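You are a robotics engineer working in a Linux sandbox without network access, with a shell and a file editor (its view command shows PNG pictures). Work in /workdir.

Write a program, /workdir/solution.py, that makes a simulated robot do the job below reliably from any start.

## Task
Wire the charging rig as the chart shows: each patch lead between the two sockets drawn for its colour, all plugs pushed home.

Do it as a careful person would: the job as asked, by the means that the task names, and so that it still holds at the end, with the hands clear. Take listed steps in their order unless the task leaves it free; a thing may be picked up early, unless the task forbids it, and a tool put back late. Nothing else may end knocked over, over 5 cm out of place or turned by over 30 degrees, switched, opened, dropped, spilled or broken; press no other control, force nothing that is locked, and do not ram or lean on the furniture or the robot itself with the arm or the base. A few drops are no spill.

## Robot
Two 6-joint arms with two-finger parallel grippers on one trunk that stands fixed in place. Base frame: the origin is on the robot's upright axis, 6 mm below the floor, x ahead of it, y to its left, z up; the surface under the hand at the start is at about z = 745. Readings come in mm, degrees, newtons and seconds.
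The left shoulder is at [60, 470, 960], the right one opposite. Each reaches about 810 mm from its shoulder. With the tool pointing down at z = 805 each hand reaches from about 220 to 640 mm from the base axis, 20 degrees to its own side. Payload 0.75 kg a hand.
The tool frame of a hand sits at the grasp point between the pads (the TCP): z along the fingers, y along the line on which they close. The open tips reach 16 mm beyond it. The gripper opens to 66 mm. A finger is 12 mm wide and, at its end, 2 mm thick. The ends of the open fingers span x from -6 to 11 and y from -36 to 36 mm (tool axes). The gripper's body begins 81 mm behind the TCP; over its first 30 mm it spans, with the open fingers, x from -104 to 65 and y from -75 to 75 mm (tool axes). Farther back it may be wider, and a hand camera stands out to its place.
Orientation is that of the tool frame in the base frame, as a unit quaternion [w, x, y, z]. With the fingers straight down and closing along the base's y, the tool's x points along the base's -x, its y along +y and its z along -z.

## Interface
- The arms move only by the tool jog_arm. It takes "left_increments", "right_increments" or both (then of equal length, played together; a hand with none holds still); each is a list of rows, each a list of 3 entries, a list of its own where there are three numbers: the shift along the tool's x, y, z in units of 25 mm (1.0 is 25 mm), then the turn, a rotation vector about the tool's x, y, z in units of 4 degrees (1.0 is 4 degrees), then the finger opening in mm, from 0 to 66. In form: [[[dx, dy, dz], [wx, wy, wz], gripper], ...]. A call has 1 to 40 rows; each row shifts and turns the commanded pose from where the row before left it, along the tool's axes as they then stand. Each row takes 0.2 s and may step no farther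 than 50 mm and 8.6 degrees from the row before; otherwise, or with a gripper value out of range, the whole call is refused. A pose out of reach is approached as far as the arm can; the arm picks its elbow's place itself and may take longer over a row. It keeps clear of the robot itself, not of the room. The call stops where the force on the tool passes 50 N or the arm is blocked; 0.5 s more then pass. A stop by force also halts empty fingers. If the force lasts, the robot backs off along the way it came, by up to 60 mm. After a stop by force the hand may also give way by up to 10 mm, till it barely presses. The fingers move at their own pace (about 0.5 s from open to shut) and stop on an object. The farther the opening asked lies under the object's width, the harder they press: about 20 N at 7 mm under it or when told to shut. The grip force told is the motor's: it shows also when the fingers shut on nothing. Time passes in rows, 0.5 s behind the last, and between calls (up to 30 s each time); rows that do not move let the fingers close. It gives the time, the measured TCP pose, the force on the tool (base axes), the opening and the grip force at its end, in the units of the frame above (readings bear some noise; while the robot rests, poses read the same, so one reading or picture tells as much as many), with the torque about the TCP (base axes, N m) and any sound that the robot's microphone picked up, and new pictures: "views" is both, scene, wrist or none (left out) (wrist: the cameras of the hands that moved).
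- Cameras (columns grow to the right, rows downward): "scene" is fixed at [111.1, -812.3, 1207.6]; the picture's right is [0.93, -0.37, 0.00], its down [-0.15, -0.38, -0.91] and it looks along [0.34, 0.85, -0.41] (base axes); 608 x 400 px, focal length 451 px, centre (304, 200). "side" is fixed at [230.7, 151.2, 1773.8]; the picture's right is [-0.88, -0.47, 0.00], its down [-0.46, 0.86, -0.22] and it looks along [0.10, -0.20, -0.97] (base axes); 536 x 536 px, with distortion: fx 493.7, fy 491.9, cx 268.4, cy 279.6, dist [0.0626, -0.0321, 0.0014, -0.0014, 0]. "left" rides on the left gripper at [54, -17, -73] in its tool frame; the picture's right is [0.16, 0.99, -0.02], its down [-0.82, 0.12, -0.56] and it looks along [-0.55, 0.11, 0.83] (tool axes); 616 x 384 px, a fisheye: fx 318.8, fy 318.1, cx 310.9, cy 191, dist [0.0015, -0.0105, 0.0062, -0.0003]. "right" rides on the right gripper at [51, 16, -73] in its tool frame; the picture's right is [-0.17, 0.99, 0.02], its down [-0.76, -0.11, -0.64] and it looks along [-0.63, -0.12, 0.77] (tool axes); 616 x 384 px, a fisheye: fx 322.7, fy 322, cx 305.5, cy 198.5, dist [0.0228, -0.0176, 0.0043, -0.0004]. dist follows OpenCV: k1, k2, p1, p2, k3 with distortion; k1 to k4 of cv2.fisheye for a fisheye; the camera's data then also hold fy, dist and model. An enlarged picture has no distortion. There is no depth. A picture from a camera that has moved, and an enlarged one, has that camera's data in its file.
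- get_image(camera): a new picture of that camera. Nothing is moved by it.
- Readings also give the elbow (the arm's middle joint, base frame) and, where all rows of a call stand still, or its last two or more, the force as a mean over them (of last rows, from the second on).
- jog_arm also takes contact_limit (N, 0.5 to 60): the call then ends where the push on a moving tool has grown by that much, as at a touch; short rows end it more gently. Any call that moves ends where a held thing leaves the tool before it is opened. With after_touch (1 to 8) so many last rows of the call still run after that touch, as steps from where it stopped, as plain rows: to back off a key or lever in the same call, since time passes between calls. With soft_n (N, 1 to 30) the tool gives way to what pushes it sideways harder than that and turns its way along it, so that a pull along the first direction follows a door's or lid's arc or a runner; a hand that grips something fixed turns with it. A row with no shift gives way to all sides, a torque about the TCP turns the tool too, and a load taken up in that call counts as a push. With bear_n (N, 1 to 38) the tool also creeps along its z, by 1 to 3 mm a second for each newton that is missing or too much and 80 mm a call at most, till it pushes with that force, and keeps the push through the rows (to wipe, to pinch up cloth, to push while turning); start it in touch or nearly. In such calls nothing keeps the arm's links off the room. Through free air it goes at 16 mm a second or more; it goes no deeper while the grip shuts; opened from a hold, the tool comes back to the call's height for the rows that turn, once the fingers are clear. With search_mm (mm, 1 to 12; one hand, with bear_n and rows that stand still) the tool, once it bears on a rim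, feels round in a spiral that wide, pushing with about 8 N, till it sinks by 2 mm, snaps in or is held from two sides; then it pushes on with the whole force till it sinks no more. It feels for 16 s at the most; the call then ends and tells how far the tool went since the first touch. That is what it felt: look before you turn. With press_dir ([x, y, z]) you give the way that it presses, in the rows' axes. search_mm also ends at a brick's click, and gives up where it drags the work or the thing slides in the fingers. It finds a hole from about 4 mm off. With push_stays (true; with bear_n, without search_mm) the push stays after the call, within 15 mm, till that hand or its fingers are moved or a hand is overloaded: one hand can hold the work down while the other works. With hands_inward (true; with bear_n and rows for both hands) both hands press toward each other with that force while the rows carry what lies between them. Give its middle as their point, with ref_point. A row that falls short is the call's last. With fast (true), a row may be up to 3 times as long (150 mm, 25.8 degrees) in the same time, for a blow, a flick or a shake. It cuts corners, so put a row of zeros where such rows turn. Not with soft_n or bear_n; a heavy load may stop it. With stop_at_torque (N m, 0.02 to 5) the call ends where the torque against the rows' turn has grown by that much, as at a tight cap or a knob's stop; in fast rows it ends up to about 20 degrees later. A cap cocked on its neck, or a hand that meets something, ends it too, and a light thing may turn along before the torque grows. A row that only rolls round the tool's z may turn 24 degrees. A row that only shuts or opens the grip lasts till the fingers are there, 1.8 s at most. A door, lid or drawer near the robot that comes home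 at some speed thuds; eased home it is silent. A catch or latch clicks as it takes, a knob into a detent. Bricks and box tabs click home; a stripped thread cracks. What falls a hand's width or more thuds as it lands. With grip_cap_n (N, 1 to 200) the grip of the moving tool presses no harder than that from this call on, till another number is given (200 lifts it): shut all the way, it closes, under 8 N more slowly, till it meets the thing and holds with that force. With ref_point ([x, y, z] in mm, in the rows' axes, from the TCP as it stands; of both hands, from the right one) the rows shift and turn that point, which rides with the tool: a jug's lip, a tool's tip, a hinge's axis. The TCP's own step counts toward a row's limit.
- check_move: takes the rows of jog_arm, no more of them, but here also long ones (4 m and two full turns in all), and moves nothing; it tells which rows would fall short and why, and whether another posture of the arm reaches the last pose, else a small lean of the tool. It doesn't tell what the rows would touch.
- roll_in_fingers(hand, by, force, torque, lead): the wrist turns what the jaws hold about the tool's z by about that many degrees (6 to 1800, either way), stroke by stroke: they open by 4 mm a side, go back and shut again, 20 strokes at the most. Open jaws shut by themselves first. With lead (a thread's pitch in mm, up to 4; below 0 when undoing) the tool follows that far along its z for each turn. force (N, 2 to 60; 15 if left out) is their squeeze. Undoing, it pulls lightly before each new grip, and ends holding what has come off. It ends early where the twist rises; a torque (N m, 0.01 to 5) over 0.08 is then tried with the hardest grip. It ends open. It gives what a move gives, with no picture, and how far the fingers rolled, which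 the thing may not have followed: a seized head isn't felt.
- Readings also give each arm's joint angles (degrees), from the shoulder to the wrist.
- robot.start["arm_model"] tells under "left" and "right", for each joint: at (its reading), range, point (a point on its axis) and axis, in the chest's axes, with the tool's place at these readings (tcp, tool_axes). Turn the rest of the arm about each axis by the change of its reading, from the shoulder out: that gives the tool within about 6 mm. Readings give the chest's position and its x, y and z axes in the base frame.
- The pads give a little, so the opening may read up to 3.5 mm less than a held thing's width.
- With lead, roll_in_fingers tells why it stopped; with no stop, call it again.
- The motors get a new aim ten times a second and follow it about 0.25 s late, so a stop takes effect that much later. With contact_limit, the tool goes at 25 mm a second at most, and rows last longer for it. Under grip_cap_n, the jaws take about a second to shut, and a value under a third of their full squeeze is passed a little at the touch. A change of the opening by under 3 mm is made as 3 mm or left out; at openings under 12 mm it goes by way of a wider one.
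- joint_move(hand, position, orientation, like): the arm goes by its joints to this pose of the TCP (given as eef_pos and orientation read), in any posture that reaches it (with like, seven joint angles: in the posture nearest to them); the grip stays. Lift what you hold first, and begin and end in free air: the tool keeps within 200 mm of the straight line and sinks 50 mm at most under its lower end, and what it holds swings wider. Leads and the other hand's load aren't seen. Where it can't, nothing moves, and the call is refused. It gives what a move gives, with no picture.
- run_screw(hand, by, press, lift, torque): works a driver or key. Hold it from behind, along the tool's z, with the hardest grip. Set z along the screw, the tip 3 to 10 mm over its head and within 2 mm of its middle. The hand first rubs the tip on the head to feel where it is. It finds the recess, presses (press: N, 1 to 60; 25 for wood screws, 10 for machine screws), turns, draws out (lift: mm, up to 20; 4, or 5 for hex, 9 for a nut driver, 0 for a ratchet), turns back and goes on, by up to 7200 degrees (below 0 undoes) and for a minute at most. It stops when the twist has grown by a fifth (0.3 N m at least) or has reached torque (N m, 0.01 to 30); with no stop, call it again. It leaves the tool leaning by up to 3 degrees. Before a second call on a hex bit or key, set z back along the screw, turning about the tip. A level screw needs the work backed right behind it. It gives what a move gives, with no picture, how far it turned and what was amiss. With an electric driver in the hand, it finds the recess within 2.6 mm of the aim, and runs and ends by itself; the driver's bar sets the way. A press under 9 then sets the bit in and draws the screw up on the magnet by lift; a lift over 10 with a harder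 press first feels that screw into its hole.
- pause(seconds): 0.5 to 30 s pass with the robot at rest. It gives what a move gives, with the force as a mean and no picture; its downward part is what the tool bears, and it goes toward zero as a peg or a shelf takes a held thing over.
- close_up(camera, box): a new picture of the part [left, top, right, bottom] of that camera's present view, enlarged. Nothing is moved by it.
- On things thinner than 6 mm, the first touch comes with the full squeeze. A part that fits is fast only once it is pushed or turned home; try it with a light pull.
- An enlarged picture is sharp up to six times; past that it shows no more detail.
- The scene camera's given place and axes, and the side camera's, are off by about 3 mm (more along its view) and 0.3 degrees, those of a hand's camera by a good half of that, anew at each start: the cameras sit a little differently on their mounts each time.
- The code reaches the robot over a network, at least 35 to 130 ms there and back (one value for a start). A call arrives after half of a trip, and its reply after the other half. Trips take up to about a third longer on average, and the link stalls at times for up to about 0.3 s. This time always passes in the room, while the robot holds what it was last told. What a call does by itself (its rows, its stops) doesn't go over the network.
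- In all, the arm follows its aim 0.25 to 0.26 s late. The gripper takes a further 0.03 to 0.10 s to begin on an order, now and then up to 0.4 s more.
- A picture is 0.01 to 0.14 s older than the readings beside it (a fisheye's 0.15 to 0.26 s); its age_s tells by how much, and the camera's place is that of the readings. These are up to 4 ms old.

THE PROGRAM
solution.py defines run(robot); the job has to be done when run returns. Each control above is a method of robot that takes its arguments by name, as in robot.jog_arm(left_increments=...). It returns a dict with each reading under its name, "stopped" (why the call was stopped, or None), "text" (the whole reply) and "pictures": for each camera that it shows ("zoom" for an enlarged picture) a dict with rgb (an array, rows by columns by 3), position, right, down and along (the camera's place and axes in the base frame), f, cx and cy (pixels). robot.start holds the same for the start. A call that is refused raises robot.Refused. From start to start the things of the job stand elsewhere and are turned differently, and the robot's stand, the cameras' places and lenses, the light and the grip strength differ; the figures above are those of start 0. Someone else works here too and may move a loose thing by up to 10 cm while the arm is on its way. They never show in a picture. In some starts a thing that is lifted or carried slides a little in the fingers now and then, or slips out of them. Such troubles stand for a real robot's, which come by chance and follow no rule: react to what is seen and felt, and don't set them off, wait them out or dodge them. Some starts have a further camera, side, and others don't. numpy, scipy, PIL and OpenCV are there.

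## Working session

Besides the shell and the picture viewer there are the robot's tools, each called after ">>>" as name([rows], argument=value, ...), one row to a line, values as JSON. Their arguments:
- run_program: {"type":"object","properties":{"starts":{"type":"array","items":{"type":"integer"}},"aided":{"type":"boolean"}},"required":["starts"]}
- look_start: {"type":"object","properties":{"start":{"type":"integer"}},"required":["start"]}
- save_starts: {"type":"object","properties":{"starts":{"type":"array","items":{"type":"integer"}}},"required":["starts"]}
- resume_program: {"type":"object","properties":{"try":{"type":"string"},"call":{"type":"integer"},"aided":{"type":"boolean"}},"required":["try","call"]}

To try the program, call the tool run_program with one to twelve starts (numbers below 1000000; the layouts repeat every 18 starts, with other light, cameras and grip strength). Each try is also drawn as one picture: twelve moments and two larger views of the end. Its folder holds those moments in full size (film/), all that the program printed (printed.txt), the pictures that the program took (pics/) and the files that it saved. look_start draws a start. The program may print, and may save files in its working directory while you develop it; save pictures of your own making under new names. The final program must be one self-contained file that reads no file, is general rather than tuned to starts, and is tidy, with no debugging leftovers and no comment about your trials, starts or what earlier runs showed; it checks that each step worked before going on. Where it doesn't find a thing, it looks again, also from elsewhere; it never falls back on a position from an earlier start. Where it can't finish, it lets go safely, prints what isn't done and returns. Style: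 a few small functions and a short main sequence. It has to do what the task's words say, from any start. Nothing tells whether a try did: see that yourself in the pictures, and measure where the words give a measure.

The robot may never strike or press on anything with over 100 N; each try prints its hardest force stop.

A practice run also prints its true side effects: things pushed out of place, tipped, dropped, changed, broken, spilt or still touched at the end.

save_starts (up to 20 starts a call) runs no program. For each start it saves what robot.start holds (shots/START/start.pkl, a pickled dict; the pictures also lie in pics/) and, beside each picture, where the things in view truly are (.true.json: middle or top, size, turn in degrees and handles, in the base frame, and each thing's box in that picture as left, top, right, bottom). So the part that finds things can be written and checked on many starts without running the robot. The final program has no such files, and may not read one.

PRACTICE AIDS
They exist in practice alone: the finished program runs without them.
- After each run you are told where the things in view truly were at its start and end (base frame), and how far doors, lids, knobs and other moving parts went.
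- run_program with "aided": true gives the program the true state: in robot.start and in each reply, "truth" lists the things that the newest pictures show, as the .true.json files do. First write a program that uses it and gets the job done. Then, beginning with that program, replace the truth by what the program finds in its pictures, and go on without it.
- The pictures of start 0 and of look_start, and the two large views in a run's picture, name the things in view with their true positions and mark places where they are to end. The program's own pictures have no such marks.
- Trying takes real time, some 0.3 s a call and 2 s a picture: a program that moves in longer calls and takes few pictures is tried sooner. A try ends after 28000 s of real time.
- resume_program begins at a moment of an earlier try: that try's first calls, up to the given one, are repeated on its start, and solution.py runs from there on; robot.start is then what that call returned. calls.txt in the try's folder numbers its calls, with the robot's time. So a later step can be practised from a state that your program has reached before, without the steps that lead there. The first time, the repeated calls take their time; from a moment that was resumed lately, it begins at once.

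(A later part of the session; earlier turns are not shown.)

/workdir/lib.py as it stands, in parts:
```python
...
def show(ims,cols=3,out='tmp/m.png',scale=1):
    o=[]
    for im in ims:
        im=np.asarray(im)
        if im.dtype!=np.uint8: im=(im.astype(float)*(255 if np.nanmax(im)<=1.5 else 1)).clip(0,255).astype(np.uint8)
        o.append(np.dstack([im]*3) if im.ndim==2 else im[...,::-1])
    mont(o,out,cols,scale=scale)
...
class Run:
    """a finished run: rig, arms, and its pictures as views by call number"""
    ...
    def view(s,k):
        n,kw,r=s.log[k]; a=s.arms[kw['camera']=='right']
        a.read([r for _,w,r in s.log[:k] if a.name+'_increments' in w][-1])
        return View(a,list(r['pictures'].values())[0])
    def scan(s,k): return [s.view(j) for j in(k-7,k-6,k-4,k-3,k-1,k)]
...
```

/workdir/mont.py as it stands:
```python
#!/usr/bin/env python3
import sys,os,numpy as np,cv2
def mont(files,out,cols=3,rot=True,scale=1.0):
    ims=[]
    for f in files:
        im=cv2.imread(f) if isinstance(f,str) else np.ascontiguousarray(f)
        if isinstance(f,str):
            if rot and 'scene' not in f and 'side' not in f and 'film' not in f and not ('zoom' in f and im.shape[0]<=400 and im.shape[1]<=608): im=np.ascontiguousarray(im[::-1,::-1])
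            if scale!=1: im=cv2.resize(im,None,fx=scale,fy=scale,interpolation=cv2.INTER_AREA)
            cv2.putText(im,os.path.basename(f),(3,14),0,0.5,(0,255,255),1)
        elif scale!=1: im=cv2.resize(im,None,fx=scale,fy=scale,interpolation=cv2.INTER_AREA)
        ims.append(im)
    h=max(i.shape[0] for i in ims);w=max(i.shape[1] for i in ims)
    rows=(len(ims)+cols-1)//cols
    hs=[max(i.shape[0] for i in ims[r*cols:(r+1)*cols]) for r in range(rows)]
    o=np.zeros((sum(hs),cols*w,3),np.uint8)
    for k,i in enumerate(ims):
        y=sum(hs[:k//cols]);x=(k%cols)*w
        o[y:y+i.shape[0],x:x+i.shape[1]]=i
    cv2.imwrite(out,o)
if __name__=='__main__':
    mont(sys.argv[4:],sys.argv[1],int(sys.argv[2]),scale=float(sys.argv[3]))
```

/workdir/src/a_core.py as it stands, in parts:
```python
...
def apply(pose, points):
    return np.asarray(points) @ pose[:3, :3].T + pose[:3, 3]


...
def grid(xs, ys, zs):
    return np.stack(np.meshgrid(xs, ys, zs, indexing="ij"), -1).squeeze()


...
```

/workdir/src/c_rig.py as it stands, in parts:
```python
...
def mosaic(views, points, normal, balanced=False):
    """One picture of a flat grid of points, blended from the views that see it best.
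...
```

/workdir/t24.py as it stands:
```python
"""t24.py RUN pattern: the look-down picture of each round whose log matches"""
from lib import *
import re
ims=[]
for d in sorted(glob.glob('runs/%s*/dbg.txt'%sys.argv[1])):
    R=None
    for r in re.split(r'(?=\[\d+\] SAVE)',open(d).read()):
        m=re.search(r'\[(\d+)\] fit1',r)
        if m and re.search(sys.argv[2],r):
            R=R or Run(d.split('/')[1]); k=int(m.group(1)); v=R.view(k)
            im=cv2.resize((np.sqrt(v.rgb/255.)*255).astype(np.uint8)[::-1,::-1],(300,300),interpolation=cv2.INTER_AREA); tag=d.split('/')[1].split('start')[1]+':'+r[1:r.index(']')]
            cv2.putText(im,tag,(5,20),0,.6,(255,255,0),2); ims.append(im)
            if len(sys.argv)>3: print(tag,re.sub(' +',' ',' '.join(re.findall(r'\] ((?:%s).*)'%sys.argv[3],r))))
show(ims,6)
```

View /workdir/tmp/m.png

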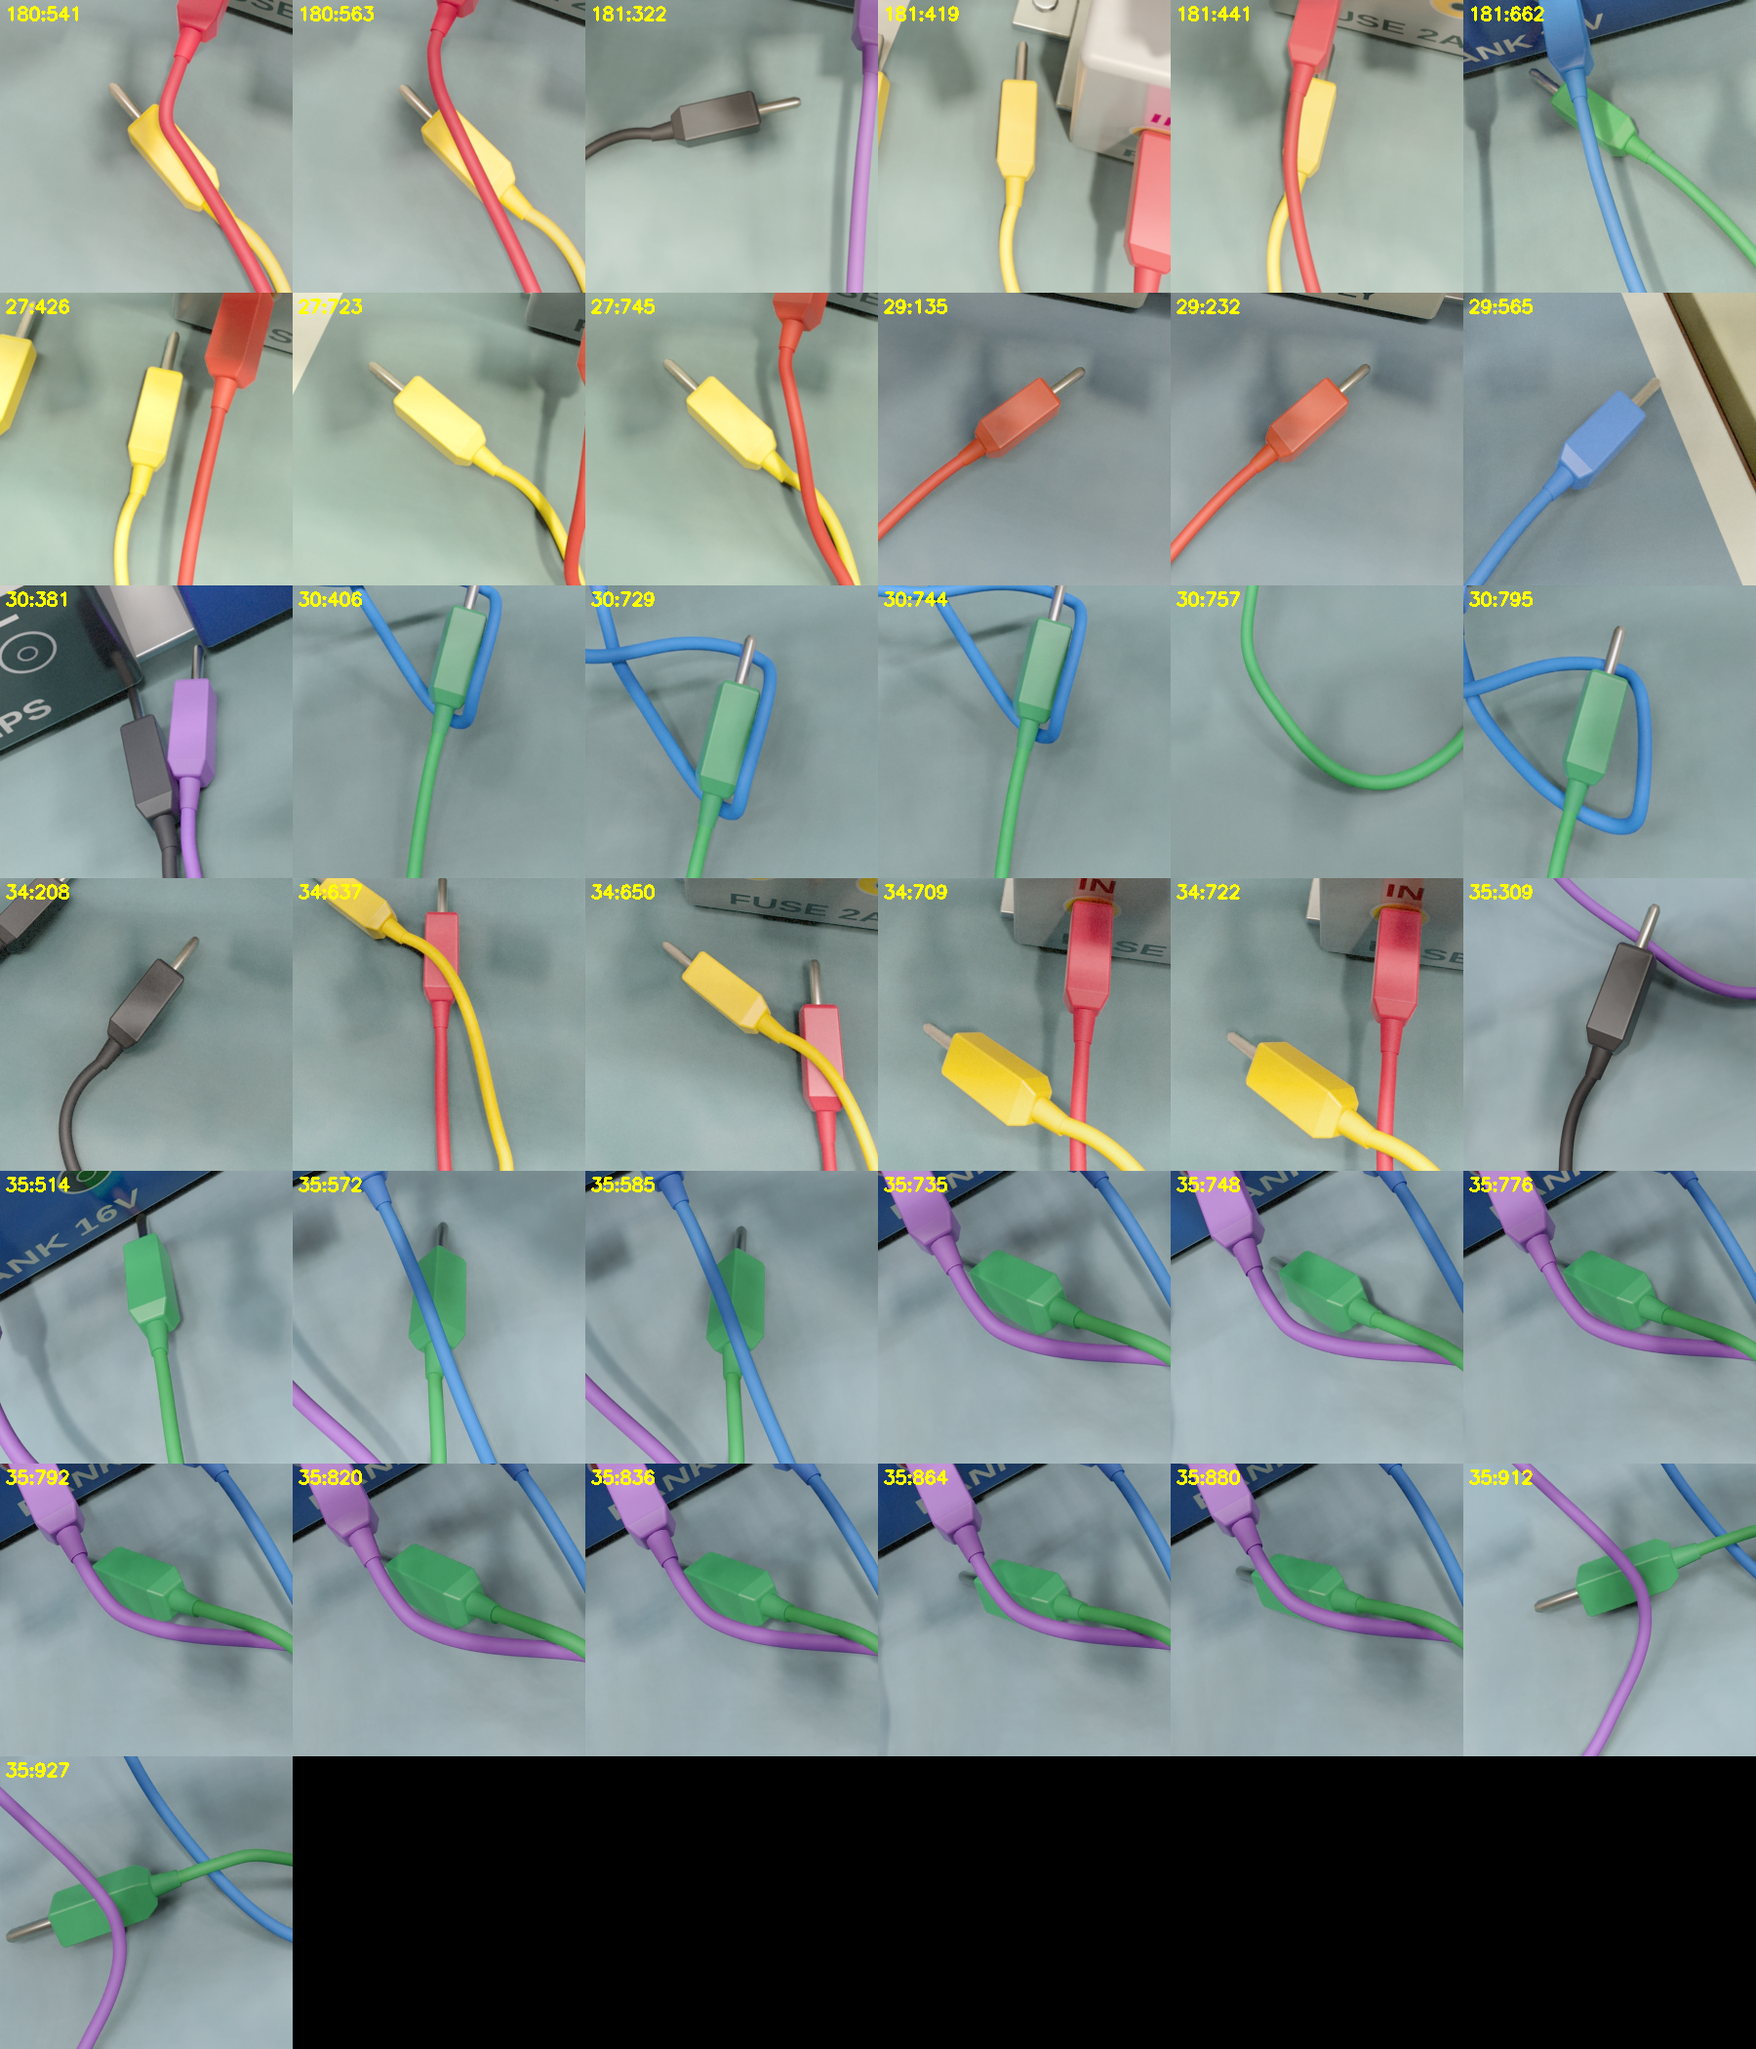

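```bash
cd /workdir && sed -e 's/\] fit1/] hand/' t24.py > t25.py && python t25.py 025 "push -8|cannot be put|sit right|push 37|held thing" "hand" | cut -c1-150; python - <<'EOF'
from lib import *
R=Run('025_start29'); ims=[]
for k in R.scans:
    area=apply(R.rig.mat,grid(np.arange(20,-280,-1.5),np.arange(520,220,-1.5),[0]))
    im=(mosaic(R.scan(k),area,(0,0,1))*255).astype(np.uint8); cv2.putText(im,str(k-9),(5,190),0,.6,(255,0,0),2); ims.append(im)
show(ims,8,out='tmp/n.png')
EOF
python rep.py 025_start29 all | grep yellow
```

```text
181:249 hand [ 3.1 1.3 -1.8 -0.2 -1. 0. ] 0.27 10.10
30:284 hand [-3.5 0.5 5.1 0.2 -5.4 -0.1] 0.24 10.00 hand [ 1.5 0.5 -0.3 0.1 -1.4 -0. ] 0.19 10.00
30:441 hand [ 7.2 0.3 1.8 0.1 -3.6 0.2] 0.24 10.00 hand [ 7.4 -0.6 4.6 0.2 -9.6 -0.2] 0.21 10.00
32:323 hand [ 1.7 0.4 -0.7 -0.1 -0.2 0.2] 0.29 11.00
32:630 hand [ 3.4 0.6 -2. -0.2 1.2 -0.5] 0.31 11.20 hand [ 3.1 0.8 -2.3 0.1 1.3 -0.3] 0.30 11.20 hand [ 2.8 0.6 -2. -0.1 1.4 -0.6] 0.29 11.20 hand [ 2
34:230 hand [-0.5 -0. 5.3 1.3 -4.4 -0.8] 0.37 10.10
34:445 hand [ 0.5 0.8 -0.6 0. 1.1 0.2] 0.27 10.10 hand [ 0.2 0.7 -0.6 0.2 1.4 0.3] 0.27 10.10 hand [ 0.6 0.5 -0.1 0.1 -0.6 0.1] 0.25 10.10
34:571 hand [-0.1 0.2 -3.9 0.5 21.8 -0.2] 0.26 10.80
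35:400 hand [ 3.5 0.5 -1.6 -0.2 18.9 -0.5] 0.31 11.00 hand [ 3.4 0.5 -1.9 -0.1 22.5 -0.1] 0.30 11.00
35:620 hand [ 2. -0.2 -0.7 -0. -1.6 0. ] 0.32 11.00
[157] yellow>4 l (-31,327,-27) t22 m45/45/49 probes1 up3,out0 F18 home -0.6/49
[195] yellow>1 l (-61,361,53) t22 m40/39/46 probes1 up3,out0 F22 home -0.5/54
```

View /workdir/tmp/m.png

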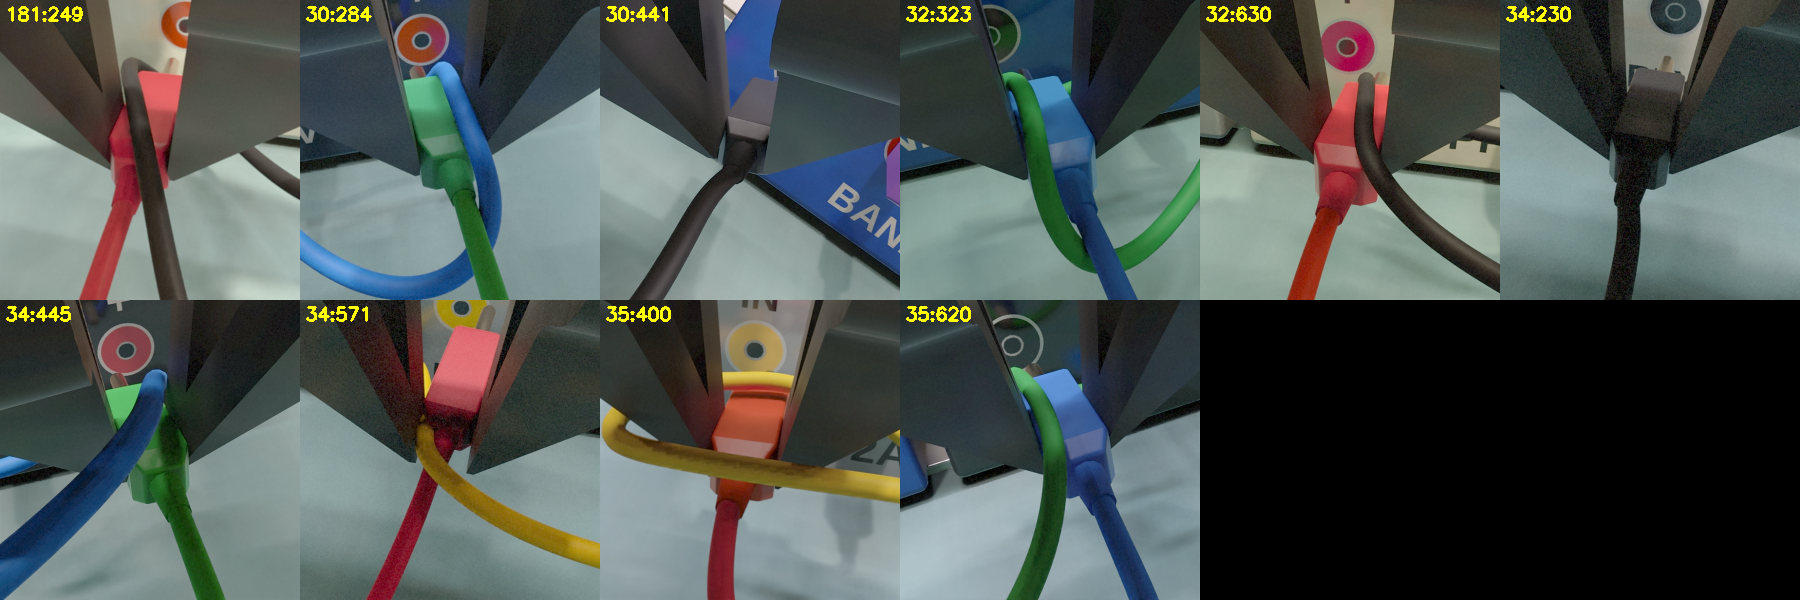

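View /workdir/tmp/n.png

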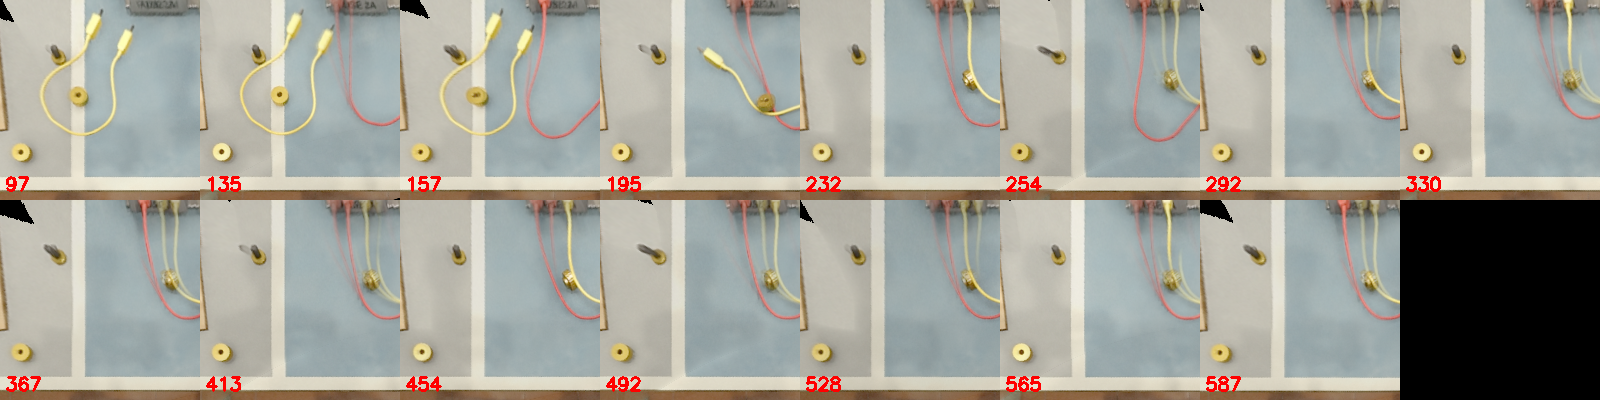

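```bash
cd /workdir && python - <<'EOF'
from lib import *
ims=[]
for d in sorted(glob.glob('runs/02[45]*/dbg.txt'),key=lambda d:int(d.split('start')[1].split('/')[0])%18):
    R=Run(d.split('/')[1]); k0=R.saves[0]
    V=[R.view(k) for k in R.pics if k0<k<=k0+(6 if '024' in d else 9)]
    area=apply(R.rig.mat,grid(np.arange(60,-290,-1.3),np.arange(560,230,-1.3),[0]))
    im=(mosaic(V,area,(0,0,1))*255).astype(np.uint8); s=int(R.dir.split('start')[1]); cv2.putText(im,'%d (%d)'%(s,s%18),(150,260),0,.6,(255,0,0),2); ims.append(im)
show(ims,7)
EOF
```

```text
(no output)
```

View /workdir/tmp/m.png

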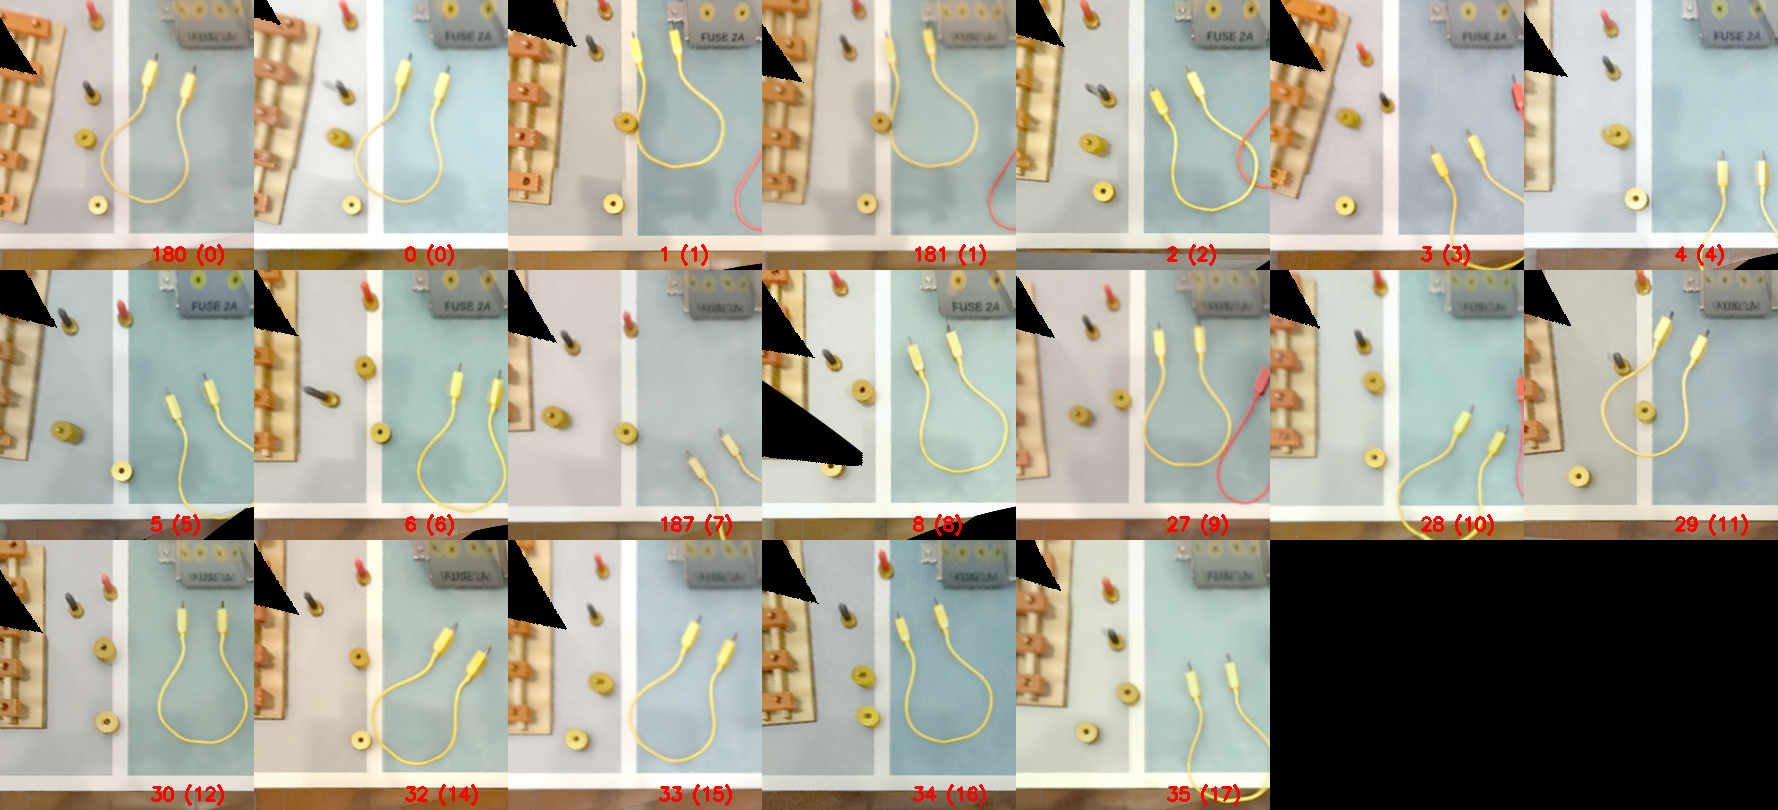

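```bash
cd /workdir && wc -l src/*.py && cat build.sh && cat src/a_core.py src/b_calib.py
```

```text
  302 src/a_core.py
   87 src/b_calib.py
  169 src/c_rig.py
   72 src/d_plug.py
   55 src/e_fit.py
  182 src/f_plan.py
  310 src/g_main.py
   88 src/z_dev.py
 1265 total
#!/bin/bash
# build.sh [experiment.py]: development build with the recorder
cd /workdir; cat src/[a-y]_*.py $1 src/z_dev.py > solution.py; python -m py_compile solution.py
python lint.py solution.py
"""Wire the charging rig as its chart shows, working from the cameras on the two hands.

Lengths are in mm and poses are 4x4 matrices in the base frame. A plug's frame lies in the middle
of its body's front face, x along the pin. A socket's frame is that of a plug that is home in it.
"""
import contextlib
import itertools

import cv2
import numpy as np
from scipy import ndimage, sparse
from scipy.optimize import least_squares, linear_sum_assignment
from scipy.sparse.csgraph import connected_components
from scipy.sparse.linalg import spsolve
from scipy.spatial.transform import Rotation

OPEN = 66
BENCH = 745
CARRY = 68
CORD = 300
PIN = 17
ROUNDS = 40
INKS = {"red": (0.9, 0.2, 0.2), "yellow": (1.0, 0.85, 0.15), "black": (0.1, 0.1, 0.1),
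        "purple": (0.65, 0.25, 0.8), "blue": (0.2, 0.45, 0.9), "green": (0.15, 0.65, 0.3)}
JOINTS = [0, 1, 3, 4, 5, 6]
STIFFNESS = np.array([140, 500, 350, 70, 350, 12]) * 1000


class Trouble(Exception):
    """A step did not work."""


class NoPlug(Trouble):
    """What looked like a plug may be none."""


# ---------------------------------------------------------------- geometry

def frame(place=(0, 0, 0), axes=np.eye(3)):
    pose = np.eye(4)
    pose[:3, :3], pose[:3, 3] = axes, place
    return pose


def turn(order, *degrees):
    angles = degrees if len(degrees) > 1 else degrees[0]
    return frame(axes=Rotation.from_euler(order, angles, degrees=True).as_matrix())


def shift(x=0, y=0, z=0):
    return frame((x, y, z))


def inverse(pose):
    return frame(-pose[:3, 3] @ pose[:3, :3], pose[:3, :3].T)


def apply(pose, points):
    return np.asarray(points) @ pose[:3, :3].T + pose[:3, 3]


def unit(vectors):
    return vectors / np.linalg.norm(vectors, axis=-1, keepdims=True)


def nudged(pose, step):
    """The pose after a shift and a turn about its own origin, both in base axes."""
    return frame(pose[:3, 3] + step[:3], Rotation.from_rotvec(step[3:]).as_matrix() @ pose[:3, :3])


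def step_between(start, end):
    spin = Rotation.from_matrix(end[:3, :3] @ start[:3, :3].T).as_rotvec()
    return np.r_[end[:3, 3] - start[:3, 3], spin]


def line(start, end, stride=30, swing=6):
    """Evenly spaced poses from just after start up to end."""
    step = step_between(start, end)
    count = int(max(np.linalg.norm(step[:3]) / stride, np.degrees(np.linalg.norm(step[3:])) / swing)) + 1
    return [nudged(start, step * (k + 1) / count) for k in range(count)]


def hand_down(tilt, yaw=0, roll=0):
    """The tool pointing down, its fingers tilted forward by so many degrees."""
    return turn("ZXY", yaw, roll, 180 - tilt)


def heading(pose):
    return np.degrees(np.arctan2(pose[1, 0], pose[0, 0]))


def grid(xs, ys, zs):
    return np.stack(np.meshgrid(xs, ys, zs, indexing="ij"), -1).squeeze()


# ---------------------------------------------------------------- arms

class Arm:
    """One arm: its kinematics, the errors of its readings, and moves that allow for both."""

    def __init__(self, robot, name):
        model = robot.start["arm_model"][name]
        chest = np.array(robot.start["chest position"])
        self.robot, self.name, self.side = robot, name, 1 if name == "left" else -1
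        self.zero = np.radians(model["at"])[JOINTS]
        self.limits = np.radians(model["range"])[JOINTS]
        self.axes = unit(np.array(model["axis"])[JOINTS])
        self.pivots = np.array(model["point"])[JOINTS] + chest
        self.tool = frame(model["tcp"] + chest, Rotation.from_matrix(np.transpose(model["tool_axes"])).as_matrix())
        self.offsets = np.zeros(6)
        self.mount = np.zeros(6)
        self.lag = np.zeros((2, 6))
        self.opening = OPEN
        self.joints = self.zero
        self.read(robot.start)
        self.command = self.forward(self.joints)[0]
        self.eye = View(self, robot.start["pictures"][name])

    def forward(self, joints):
        """The tool's pose and Jacobian at these joint angles."""
        pose, axes, pivots = np.eye(4), [], []
        turns = Rotation.from_rotvec(self.axes * (joints - self.zero)[:, None]).as_matrix()
        for axis, pivot, spin in zip(self.axes, self.pivots, turns):
            axes.append(pose[:3, :3] @ axis)
            pivots.append(apply(pose, pivot))
            pose = pose @ frame(pivot - spin @ pivot, spin)
        pose = pose @ self.tool
        return pose, np.hstack([np.cross(axes, pose[:3, 3] - pivots), axes]).T

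    def solve(self, goal, joints):
        """Joint angles near the given ones that put the tool at the goal, or None."""
        for _ in range(25):
            pose, jacobian = self.forward(joints)
            error = step_between(pose, goal)
            if np.abs(error).max() < 1e-4:
                return joints
            joints = joints + np.linalg.lstsq(jacobian, error, rcond=None)[0].clip(-0.3, 0.3)
        return None

    def ease(self, goal):
        """By how many degrees a pose stays clear of the arm's limits, full stretch and straight wrist."""
        joints = self.solve(goal, self.zero)
        if joints is None:
            return -180
        room = np.degrees(np.abs(self.limits - joints[:, None]).min()) * np.all(joints == joints.clip(*self.limits.T))
        _, _, elbow, twist, wrist, _ = np.degrees(np.minimum(joints, joints - self.offsets))
        return min(2 * room - 10, elbow - 32, wrist - 9, (90 - abs(twist)) / 2)

    def read(self, reply):
        w, x, y, z = reply[self.name + "_orientation"]
        pose = frame(reply[self.name + "_eef_pos"], Rotation.from_quat([x, y, z, w]).as_matrix())
        told = np.radians(reply[self.name + "_joint angles"])[JOINTS]
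        exact = self.solve(pose, told)
        self.joints = told if exact is None else exact
        self.gap = reply[self.name + "_opening"]
        self.force = np.array(reply[self.name + "_ft_force"])
        self.heard = reply.get("heard") or ""

    @property
    def pose(self):
        """Where the tool truly is."""
        return self.forward(self.joints + self.offsets)[0]

    def commands(self, goals, stride, force=(0, 0, 0)):
        """Commands that take the tool straight through the goals while it presses with a force.

        Each joint is led by its lag, and by as much as it gives under that force.
        """
        joints, pose, commands = self.joints + self.offsets, self.pose, []
        lead = force @ self.forward(joints)[1][:3] / STIFFNESS - self.offsets
        for goal in goals:
            for pose in line(pose, goal, stride, max(stride / 5, 2)):
                before, joints = joints, self.solve(pose, joints)
                if joints is None:
                    raise Trouble("the %s hand cannot reach there" % self.name)
                self.falling = (joints < before).astype(int)
                for part in np.linspace(before, joints, 2 + int(np.abs(joints - before).max() / 0.2))[1:]:
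                    commands.append(self.forward(part + lead + self.lag[self.falling, range(6)])[0])
        return commands

    def learn_lag(self):
        wanted = self.solve(self.command, self.joints)
        if wanted is not None:
            lag = self.lag[self.falling, range(6)]
            self.lag[self.falling, range(6)] = (lag + (wanted - self.joints).clip(-0.04, 0.04)) / 2

    def rows(self, commands):
        rows = []
        for command in commands:
            for pose in line(self.command, command, 49, 8.4):
                step = step_between(np.eye(4), inverse(self.command) @ pose)
                rows.append([(step[:3] / 25).tolist(), (np.degrees(step[3:]) / 4).tolist(), self.opening])
                self.command = pose
        return rows


def jog(commands, rest=2):
    """Send each arm along its list of commands; True if they got to the end."""
    rows = {arm: arm.rows(path) for arm, path in commands.items()}
    length = max(map(len, rows.values())) + rest
    for arm, own in rows.items():
        own += [[[0, 0, 0], [0, 0, 0], arm.opening]] * (length - len(own))
    for first in range(0, length, 40):
        reply = arm.robot.jog_arm(**{arm.name + "_increments": own[first:first + 40] for arm, own in rows.items()})
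        for arm in rows:
            arm.read(reply)
        if reply["stopped"] or "out of reach" in reply["text"]:
            for arm in rows:
                arm.command = arm.forward(arm.joints)[0]
            return False
    return True


def move_together(goals, stride=30):
    """Move through free air along the goals given for each arm."""
    if not jog({arm: arm.commands(own, stride) for arm, own in goals.items()}):
        raise Trouble("a move was cut short")
    for arm in goals:
        arm.learn_lag()


def move(arm, *goals, stride=30):
    move_together({arm: goals}, stride)


def relax(arm):
    """Stop pressing on whatever the hand touches."""
    jog({arm: line(arm.command, arm.forward(arm.joints + arm.lag.mean(0))[0], 10)})


def set_fingers(arm, opening):
    arm.opening = opening
    jog({arm: []}, rest=4)


# ---------------------------------------------------------------- pictures

class View:
    """A picture from a hand's camera, placed by the arm's present calibration."""

    def __init__(self, arm, picture):
        axes = np.transpose([picture["right"], picture["down"], picture["along"]])
        told = frame(picture["position"], Rotation.from_matrix(axes).as_matrix())
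        self.arm, self.joints, self.gap, self.rgb = arm, arm.joints, arm.gap, picture["rgb"]
        self.told_in_tool = inverse(arm.forward(arm.joints)[0]) @ told
        self.focal = np.array([picture["f"], picture.get("fy", picture["f"])])
        self.centre = np.array([picture["cx"], picture["cy"]]) - 0.5
        self.lens = np.r_[picture["dist"][::-1], 1] if picture.get("model") == "fisheye" else None
        self.place()

    def place(self):
        self.tool, jacobian = self.arm.forward(self.joints + self.arm.offsets)
        self.in_tool = nudged(self.told_in_tool, self.arm.mount)
        self.pose = self.tool @ self.in_tool
        jacobian[:3] += np.cross(jacobian[3:].T, self.pose[:3, 3] - self.tool[:3, 3]).T
        self.sensitivity = np.hstack([jacobian, np.kron(np.eye(2), self.tool[:3, :3])])

    def project(self, points):
        local = apply(inverse(self.pose), points)
        if self.lens is None:
            return self.centre + self.focal * local[..., :2] / np.maximum(local[..., 2:], 1e-3)
        radius = np.linalg.norm(local[..., :2], axis=-1, keepdims=True) + 1e-9
        angle = np.minimum(np.arctan2(radius, local[..., 2:]), 1.4)
        return self.centre + self.focal * local[..., :2] / radius * angle * np.polyval(self.lens, angle ** 2)

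    def sample(self, points, *images):
        """The images' values where a grid of points shows in the picture."""
        pixels = self.project(points).clip(-9, 9999).astype(np.float32)
        return [cv2.remap(image, pixels, None, cv2.INTER_LINEAR) for image in images]

    def clear(self, margin=1.5, fingers=(-1, 1)):
        """A mask of the pixels that the hand's own fingers leave free."""
        mask = np.ones(self.rgb.shape[:2], np.uint8)
        for side, (a, b) in itertools.product(fingers, zip(FINGER, FINGER[1:])):
            corners = np.vstack([grid([x0 - margin, x1 + margin], side * (self.gap / 2 + np.r_[y0 - margin, y1 + margin]),
                                      [z + margin]).reshape(-1, 3) for z, x0, x1, y0, y1 in (a, b)])
            points = np.linspace(corners[:, None], corners[None], 5).reshape(-1, 3)
            cv2.fillConvexPoly(mask, cv2.convexHull(self.project(apply(self.tool, points)).clip(-9999, 9999).astype(np.int32)), 0)
        if self.lens is not None:
            rows, columns = np.indices(mask.shape)
            mask[np.hypot(columns - self.centre[0], rows - self.centre[1]) > self.focal[0]] = 0
        return mask


# Sections through a finger: z, then its span in x and, from the pad outward, in y.
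FINGER = [(16, -1, 11, 0, 3), (3, -6, 14, 0, 8), (-17, -13, 18, 2, 18), (-37, -21, 22, 4, 27), (-50, -27, 31, 5, 30), (-80, -22, 22, 5, 30)]


def look(arm):
    reply = arm.robot.get_image(camera=arm.name)
    return View(arm, reply["pictures"][arm.name])


def close_up(arm, point, radius=35):
    """An enlarged picture of what lies round a point."""
    point = apply(arm.eye.tool @ inverse(arm.pose), point)
    half = radius * arm.eye.focal[0] / np.linalg.norm(point - arm.eye.pose[:3, 3])
    pixel, size = arm.eye.project(point), np.array(arm.eye.rgb.shape[1::-1])
    if (pixel < 10).any() or (pixel > size - 10).any():
        raise Trouble("the plug is out of the camera's view")
    box = np.r_[np.maximum(pixel - half, 0), np.minimum(pixel + half, size)].astype(int)
    return View(arm, arm.robot.close_up(camera=arm.name, box=box.tolist())["pictures"]["zoom"])


# ---------------------------------------------------------------- self-calibration

def features(view):
    """Rays (camera axes) and descriptors of keypoints, found as an upright camera would see them."""
    ahead = grid([450], 750 - np.arange(1500), 330 - np.arange(1100)).swapaxes(0, 1)
    grey = np.sqrt(view.rgb.mean(2) * 255).astype(np.uint8)
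    image, mask = view.sample(ahead + view.pose[:3, 3], grey, view.clear())
    keys, notes = cv2.SIFT_create(contrastThreshold=0.02).detectAndCompute(image, cv2.erode(mask, np.ones((15, 15))))
    small = [k for k, key in enumerate(keys) if key.size < 16]
    if len(small) < 15:
        return np.zeros((0, 3)), None
    rays = np.array([(450, 750.25 - keys[k].pt[0], 330.25 - keys[k].pt[1]) for k in small])
    return unit(rays) @ view.pose[:3, :3], notes[small]


def matches(first, second):
    """Pairs of indices of the keypoints that two views have in common."""
    (rays_a, notes_a), (rays_b, notes_b) = first, second
    if notes_a is None or notes_b is None:
        return np.zeros((0, 2), int)
    pairs = np.array([(best.queryIdx, best.trainIdx) for best, other in cv2.BFMatcher().knnMatch(notes_a, notes_b, 2)
                      if best.distance < 0.65 * other.distance], int).reshape(-1, 2)
    if len(pairs) < 15:
        return pairs[:0]
    a, b = rays_a[pairs[:, 0]], rays_b[pairs[:, 1]]
    _, fits = cv2.findEssentialMat(a[:, :2] / a[:, 2:], b[:, :2] / b[:, 2:], np.eye(3), cv2.RANSAC, 0.999, 0.003)
    return pairs[fits.ravel() > 0] if fits is not None and fits.sum() >= 12 else pairs[:0]


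def tracks(views):
    """For each sighting of a point that several views show: the view, the point's number and the ray."""
    found = [features(view) for view in views]
    owner = np.concatenate([[k] * len(rays) for k, (rays, _) in enumerate(found)]).astype(int)
    first = np.searchsorted(owner, range(len(views)))
    links = np.vstack([matches(found[i], found[j]) + first[[i, j]]
                       for i, j in itertools.combinations(range(len(views)), 2)
                       if np.linalg.norm(views[i].pose[:3, 3] - views[j].pose[:3, 3]) < 260])
    _, point = connected_components(sparse.coo_matrix((np.ones(len(links)), links.T), (len(owner),) * 2))
    rays = np.vstack([rays for rays, _ in found])
    seen_by = np.bincount(np.unique(np.c_[point, owner], axis=0)[:, 0])
    keep = ((seen_by >= 3) & (seen_by == np.bincount(point)))[point]
    if keep.sum() < 200:
        raise Trouble("the cameras show too little to measure by")
    return owner[keep], np.unique(point[keep], return_inverse=True)[1], rays[keep]


def block_rows(blocks, columns, width):
    """A sparse matrix with one block in each row of blocks."""
    count, rows, size = blocks.shape
    return sparse.bsr_matrix((blocks, columns, np.arange(count + 1)), (count * rows, width * size)).tocsr()


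def calibrate(arms, views):
    """Fit each arm's joint offsets and camera mount to the pictures; gives the points seen in them."""
    owner, point, rays = tracks(views)
    count, degree = point.max() + 1, np.radians(1)
    spread = np.r_[np.tile([2.5 * degree] * 6 + [2] * 3 + [0.25 * degree] * 3, len(arms)),
                   np.tile([0.3] * 3 + [0.1 * degree] * 3, len(views))]
    prior = np.r_[spread ** -2, np.zeros(3 * count)]
    which_arm = [arms.index(view.arm) for view in views]
    play_of, points = np.zeros((len(views), 6)), None
    for tolerance in np.maximum(0.06 * 0.75 ** np.arange(24), 0.0015):
        poses = np.array([nudged(view.pose, own) for view, own in zip(views, play_of)])[owner]
        seen = np.einsum("nij,nj->ni", poses[:, :3, :3], rays)
        if points is None:
            ends = poses[:, :3, 3] + 300 * seen
            points = np.transpose([np.bincount(point, end) for end in ends.T]) / np.bincount(point)[:, None]
        towards = points[point] - poses[:, :3, 3]
        distance, bearing = np.linalg.norm(towards, axis=1), unit(towards)
        miss = np.linalg.norm(bearing - seen, axis=1)
        weight = (1.4 / np.hypot(tolerance, miss))[:, None, None]
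        by_point = weight * (np.eye(3) - bearing[:, :, None] * bearing[:, None]) / distance[:, None, None]
        by_view = block_rows(np.concatenate([-by_point, weight * np.cross(np.eye(3), seen[:, None])], 2), owner, len(views))
        by_arm = by_view @ block_rows(np.array([view.sensitivity for view in views]), which_arm, len(arms))
        jacobian = sparse.hstack([by_arm, by_view, block_rows(by_point, point, count)])
        state = np.r_[np.ravel([(arm.offsets, arm.mount) for arm in arms]), play_of.ravel(), points.ravel()]
        state -= spsolve((jacobian.T @ jacobian + sparse.diags(prior + 1e-4)).tocsc(),
                         jacobian.T @ (weight[:, 0] * (bearing - seen)).ravel() + prior * state)
        for arm, own in zip(arms, state[:12 * len(arms)].reshape(-1, 2, 6)):
            arm.offsets, arm.mount = own
        play_of, points = state[12 * len(arms):len(spread)].reshape(-1, 6), state[len(spread):].reshape(-1, 3)
        for view in views:
            view.place()
    globals()["PLAY"] = play_of; DBG("calib", len(owner), count, np.median(miss) * 320, (miss < .003).mean(), play_of[:, :3].std(0), np.degrees(play_of[:, 3:].std(0)), np.bincount(owner[miss < .003], minlength=len(views)))
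    return points[np.bincount(point, miss > 0.003) == 0]
```

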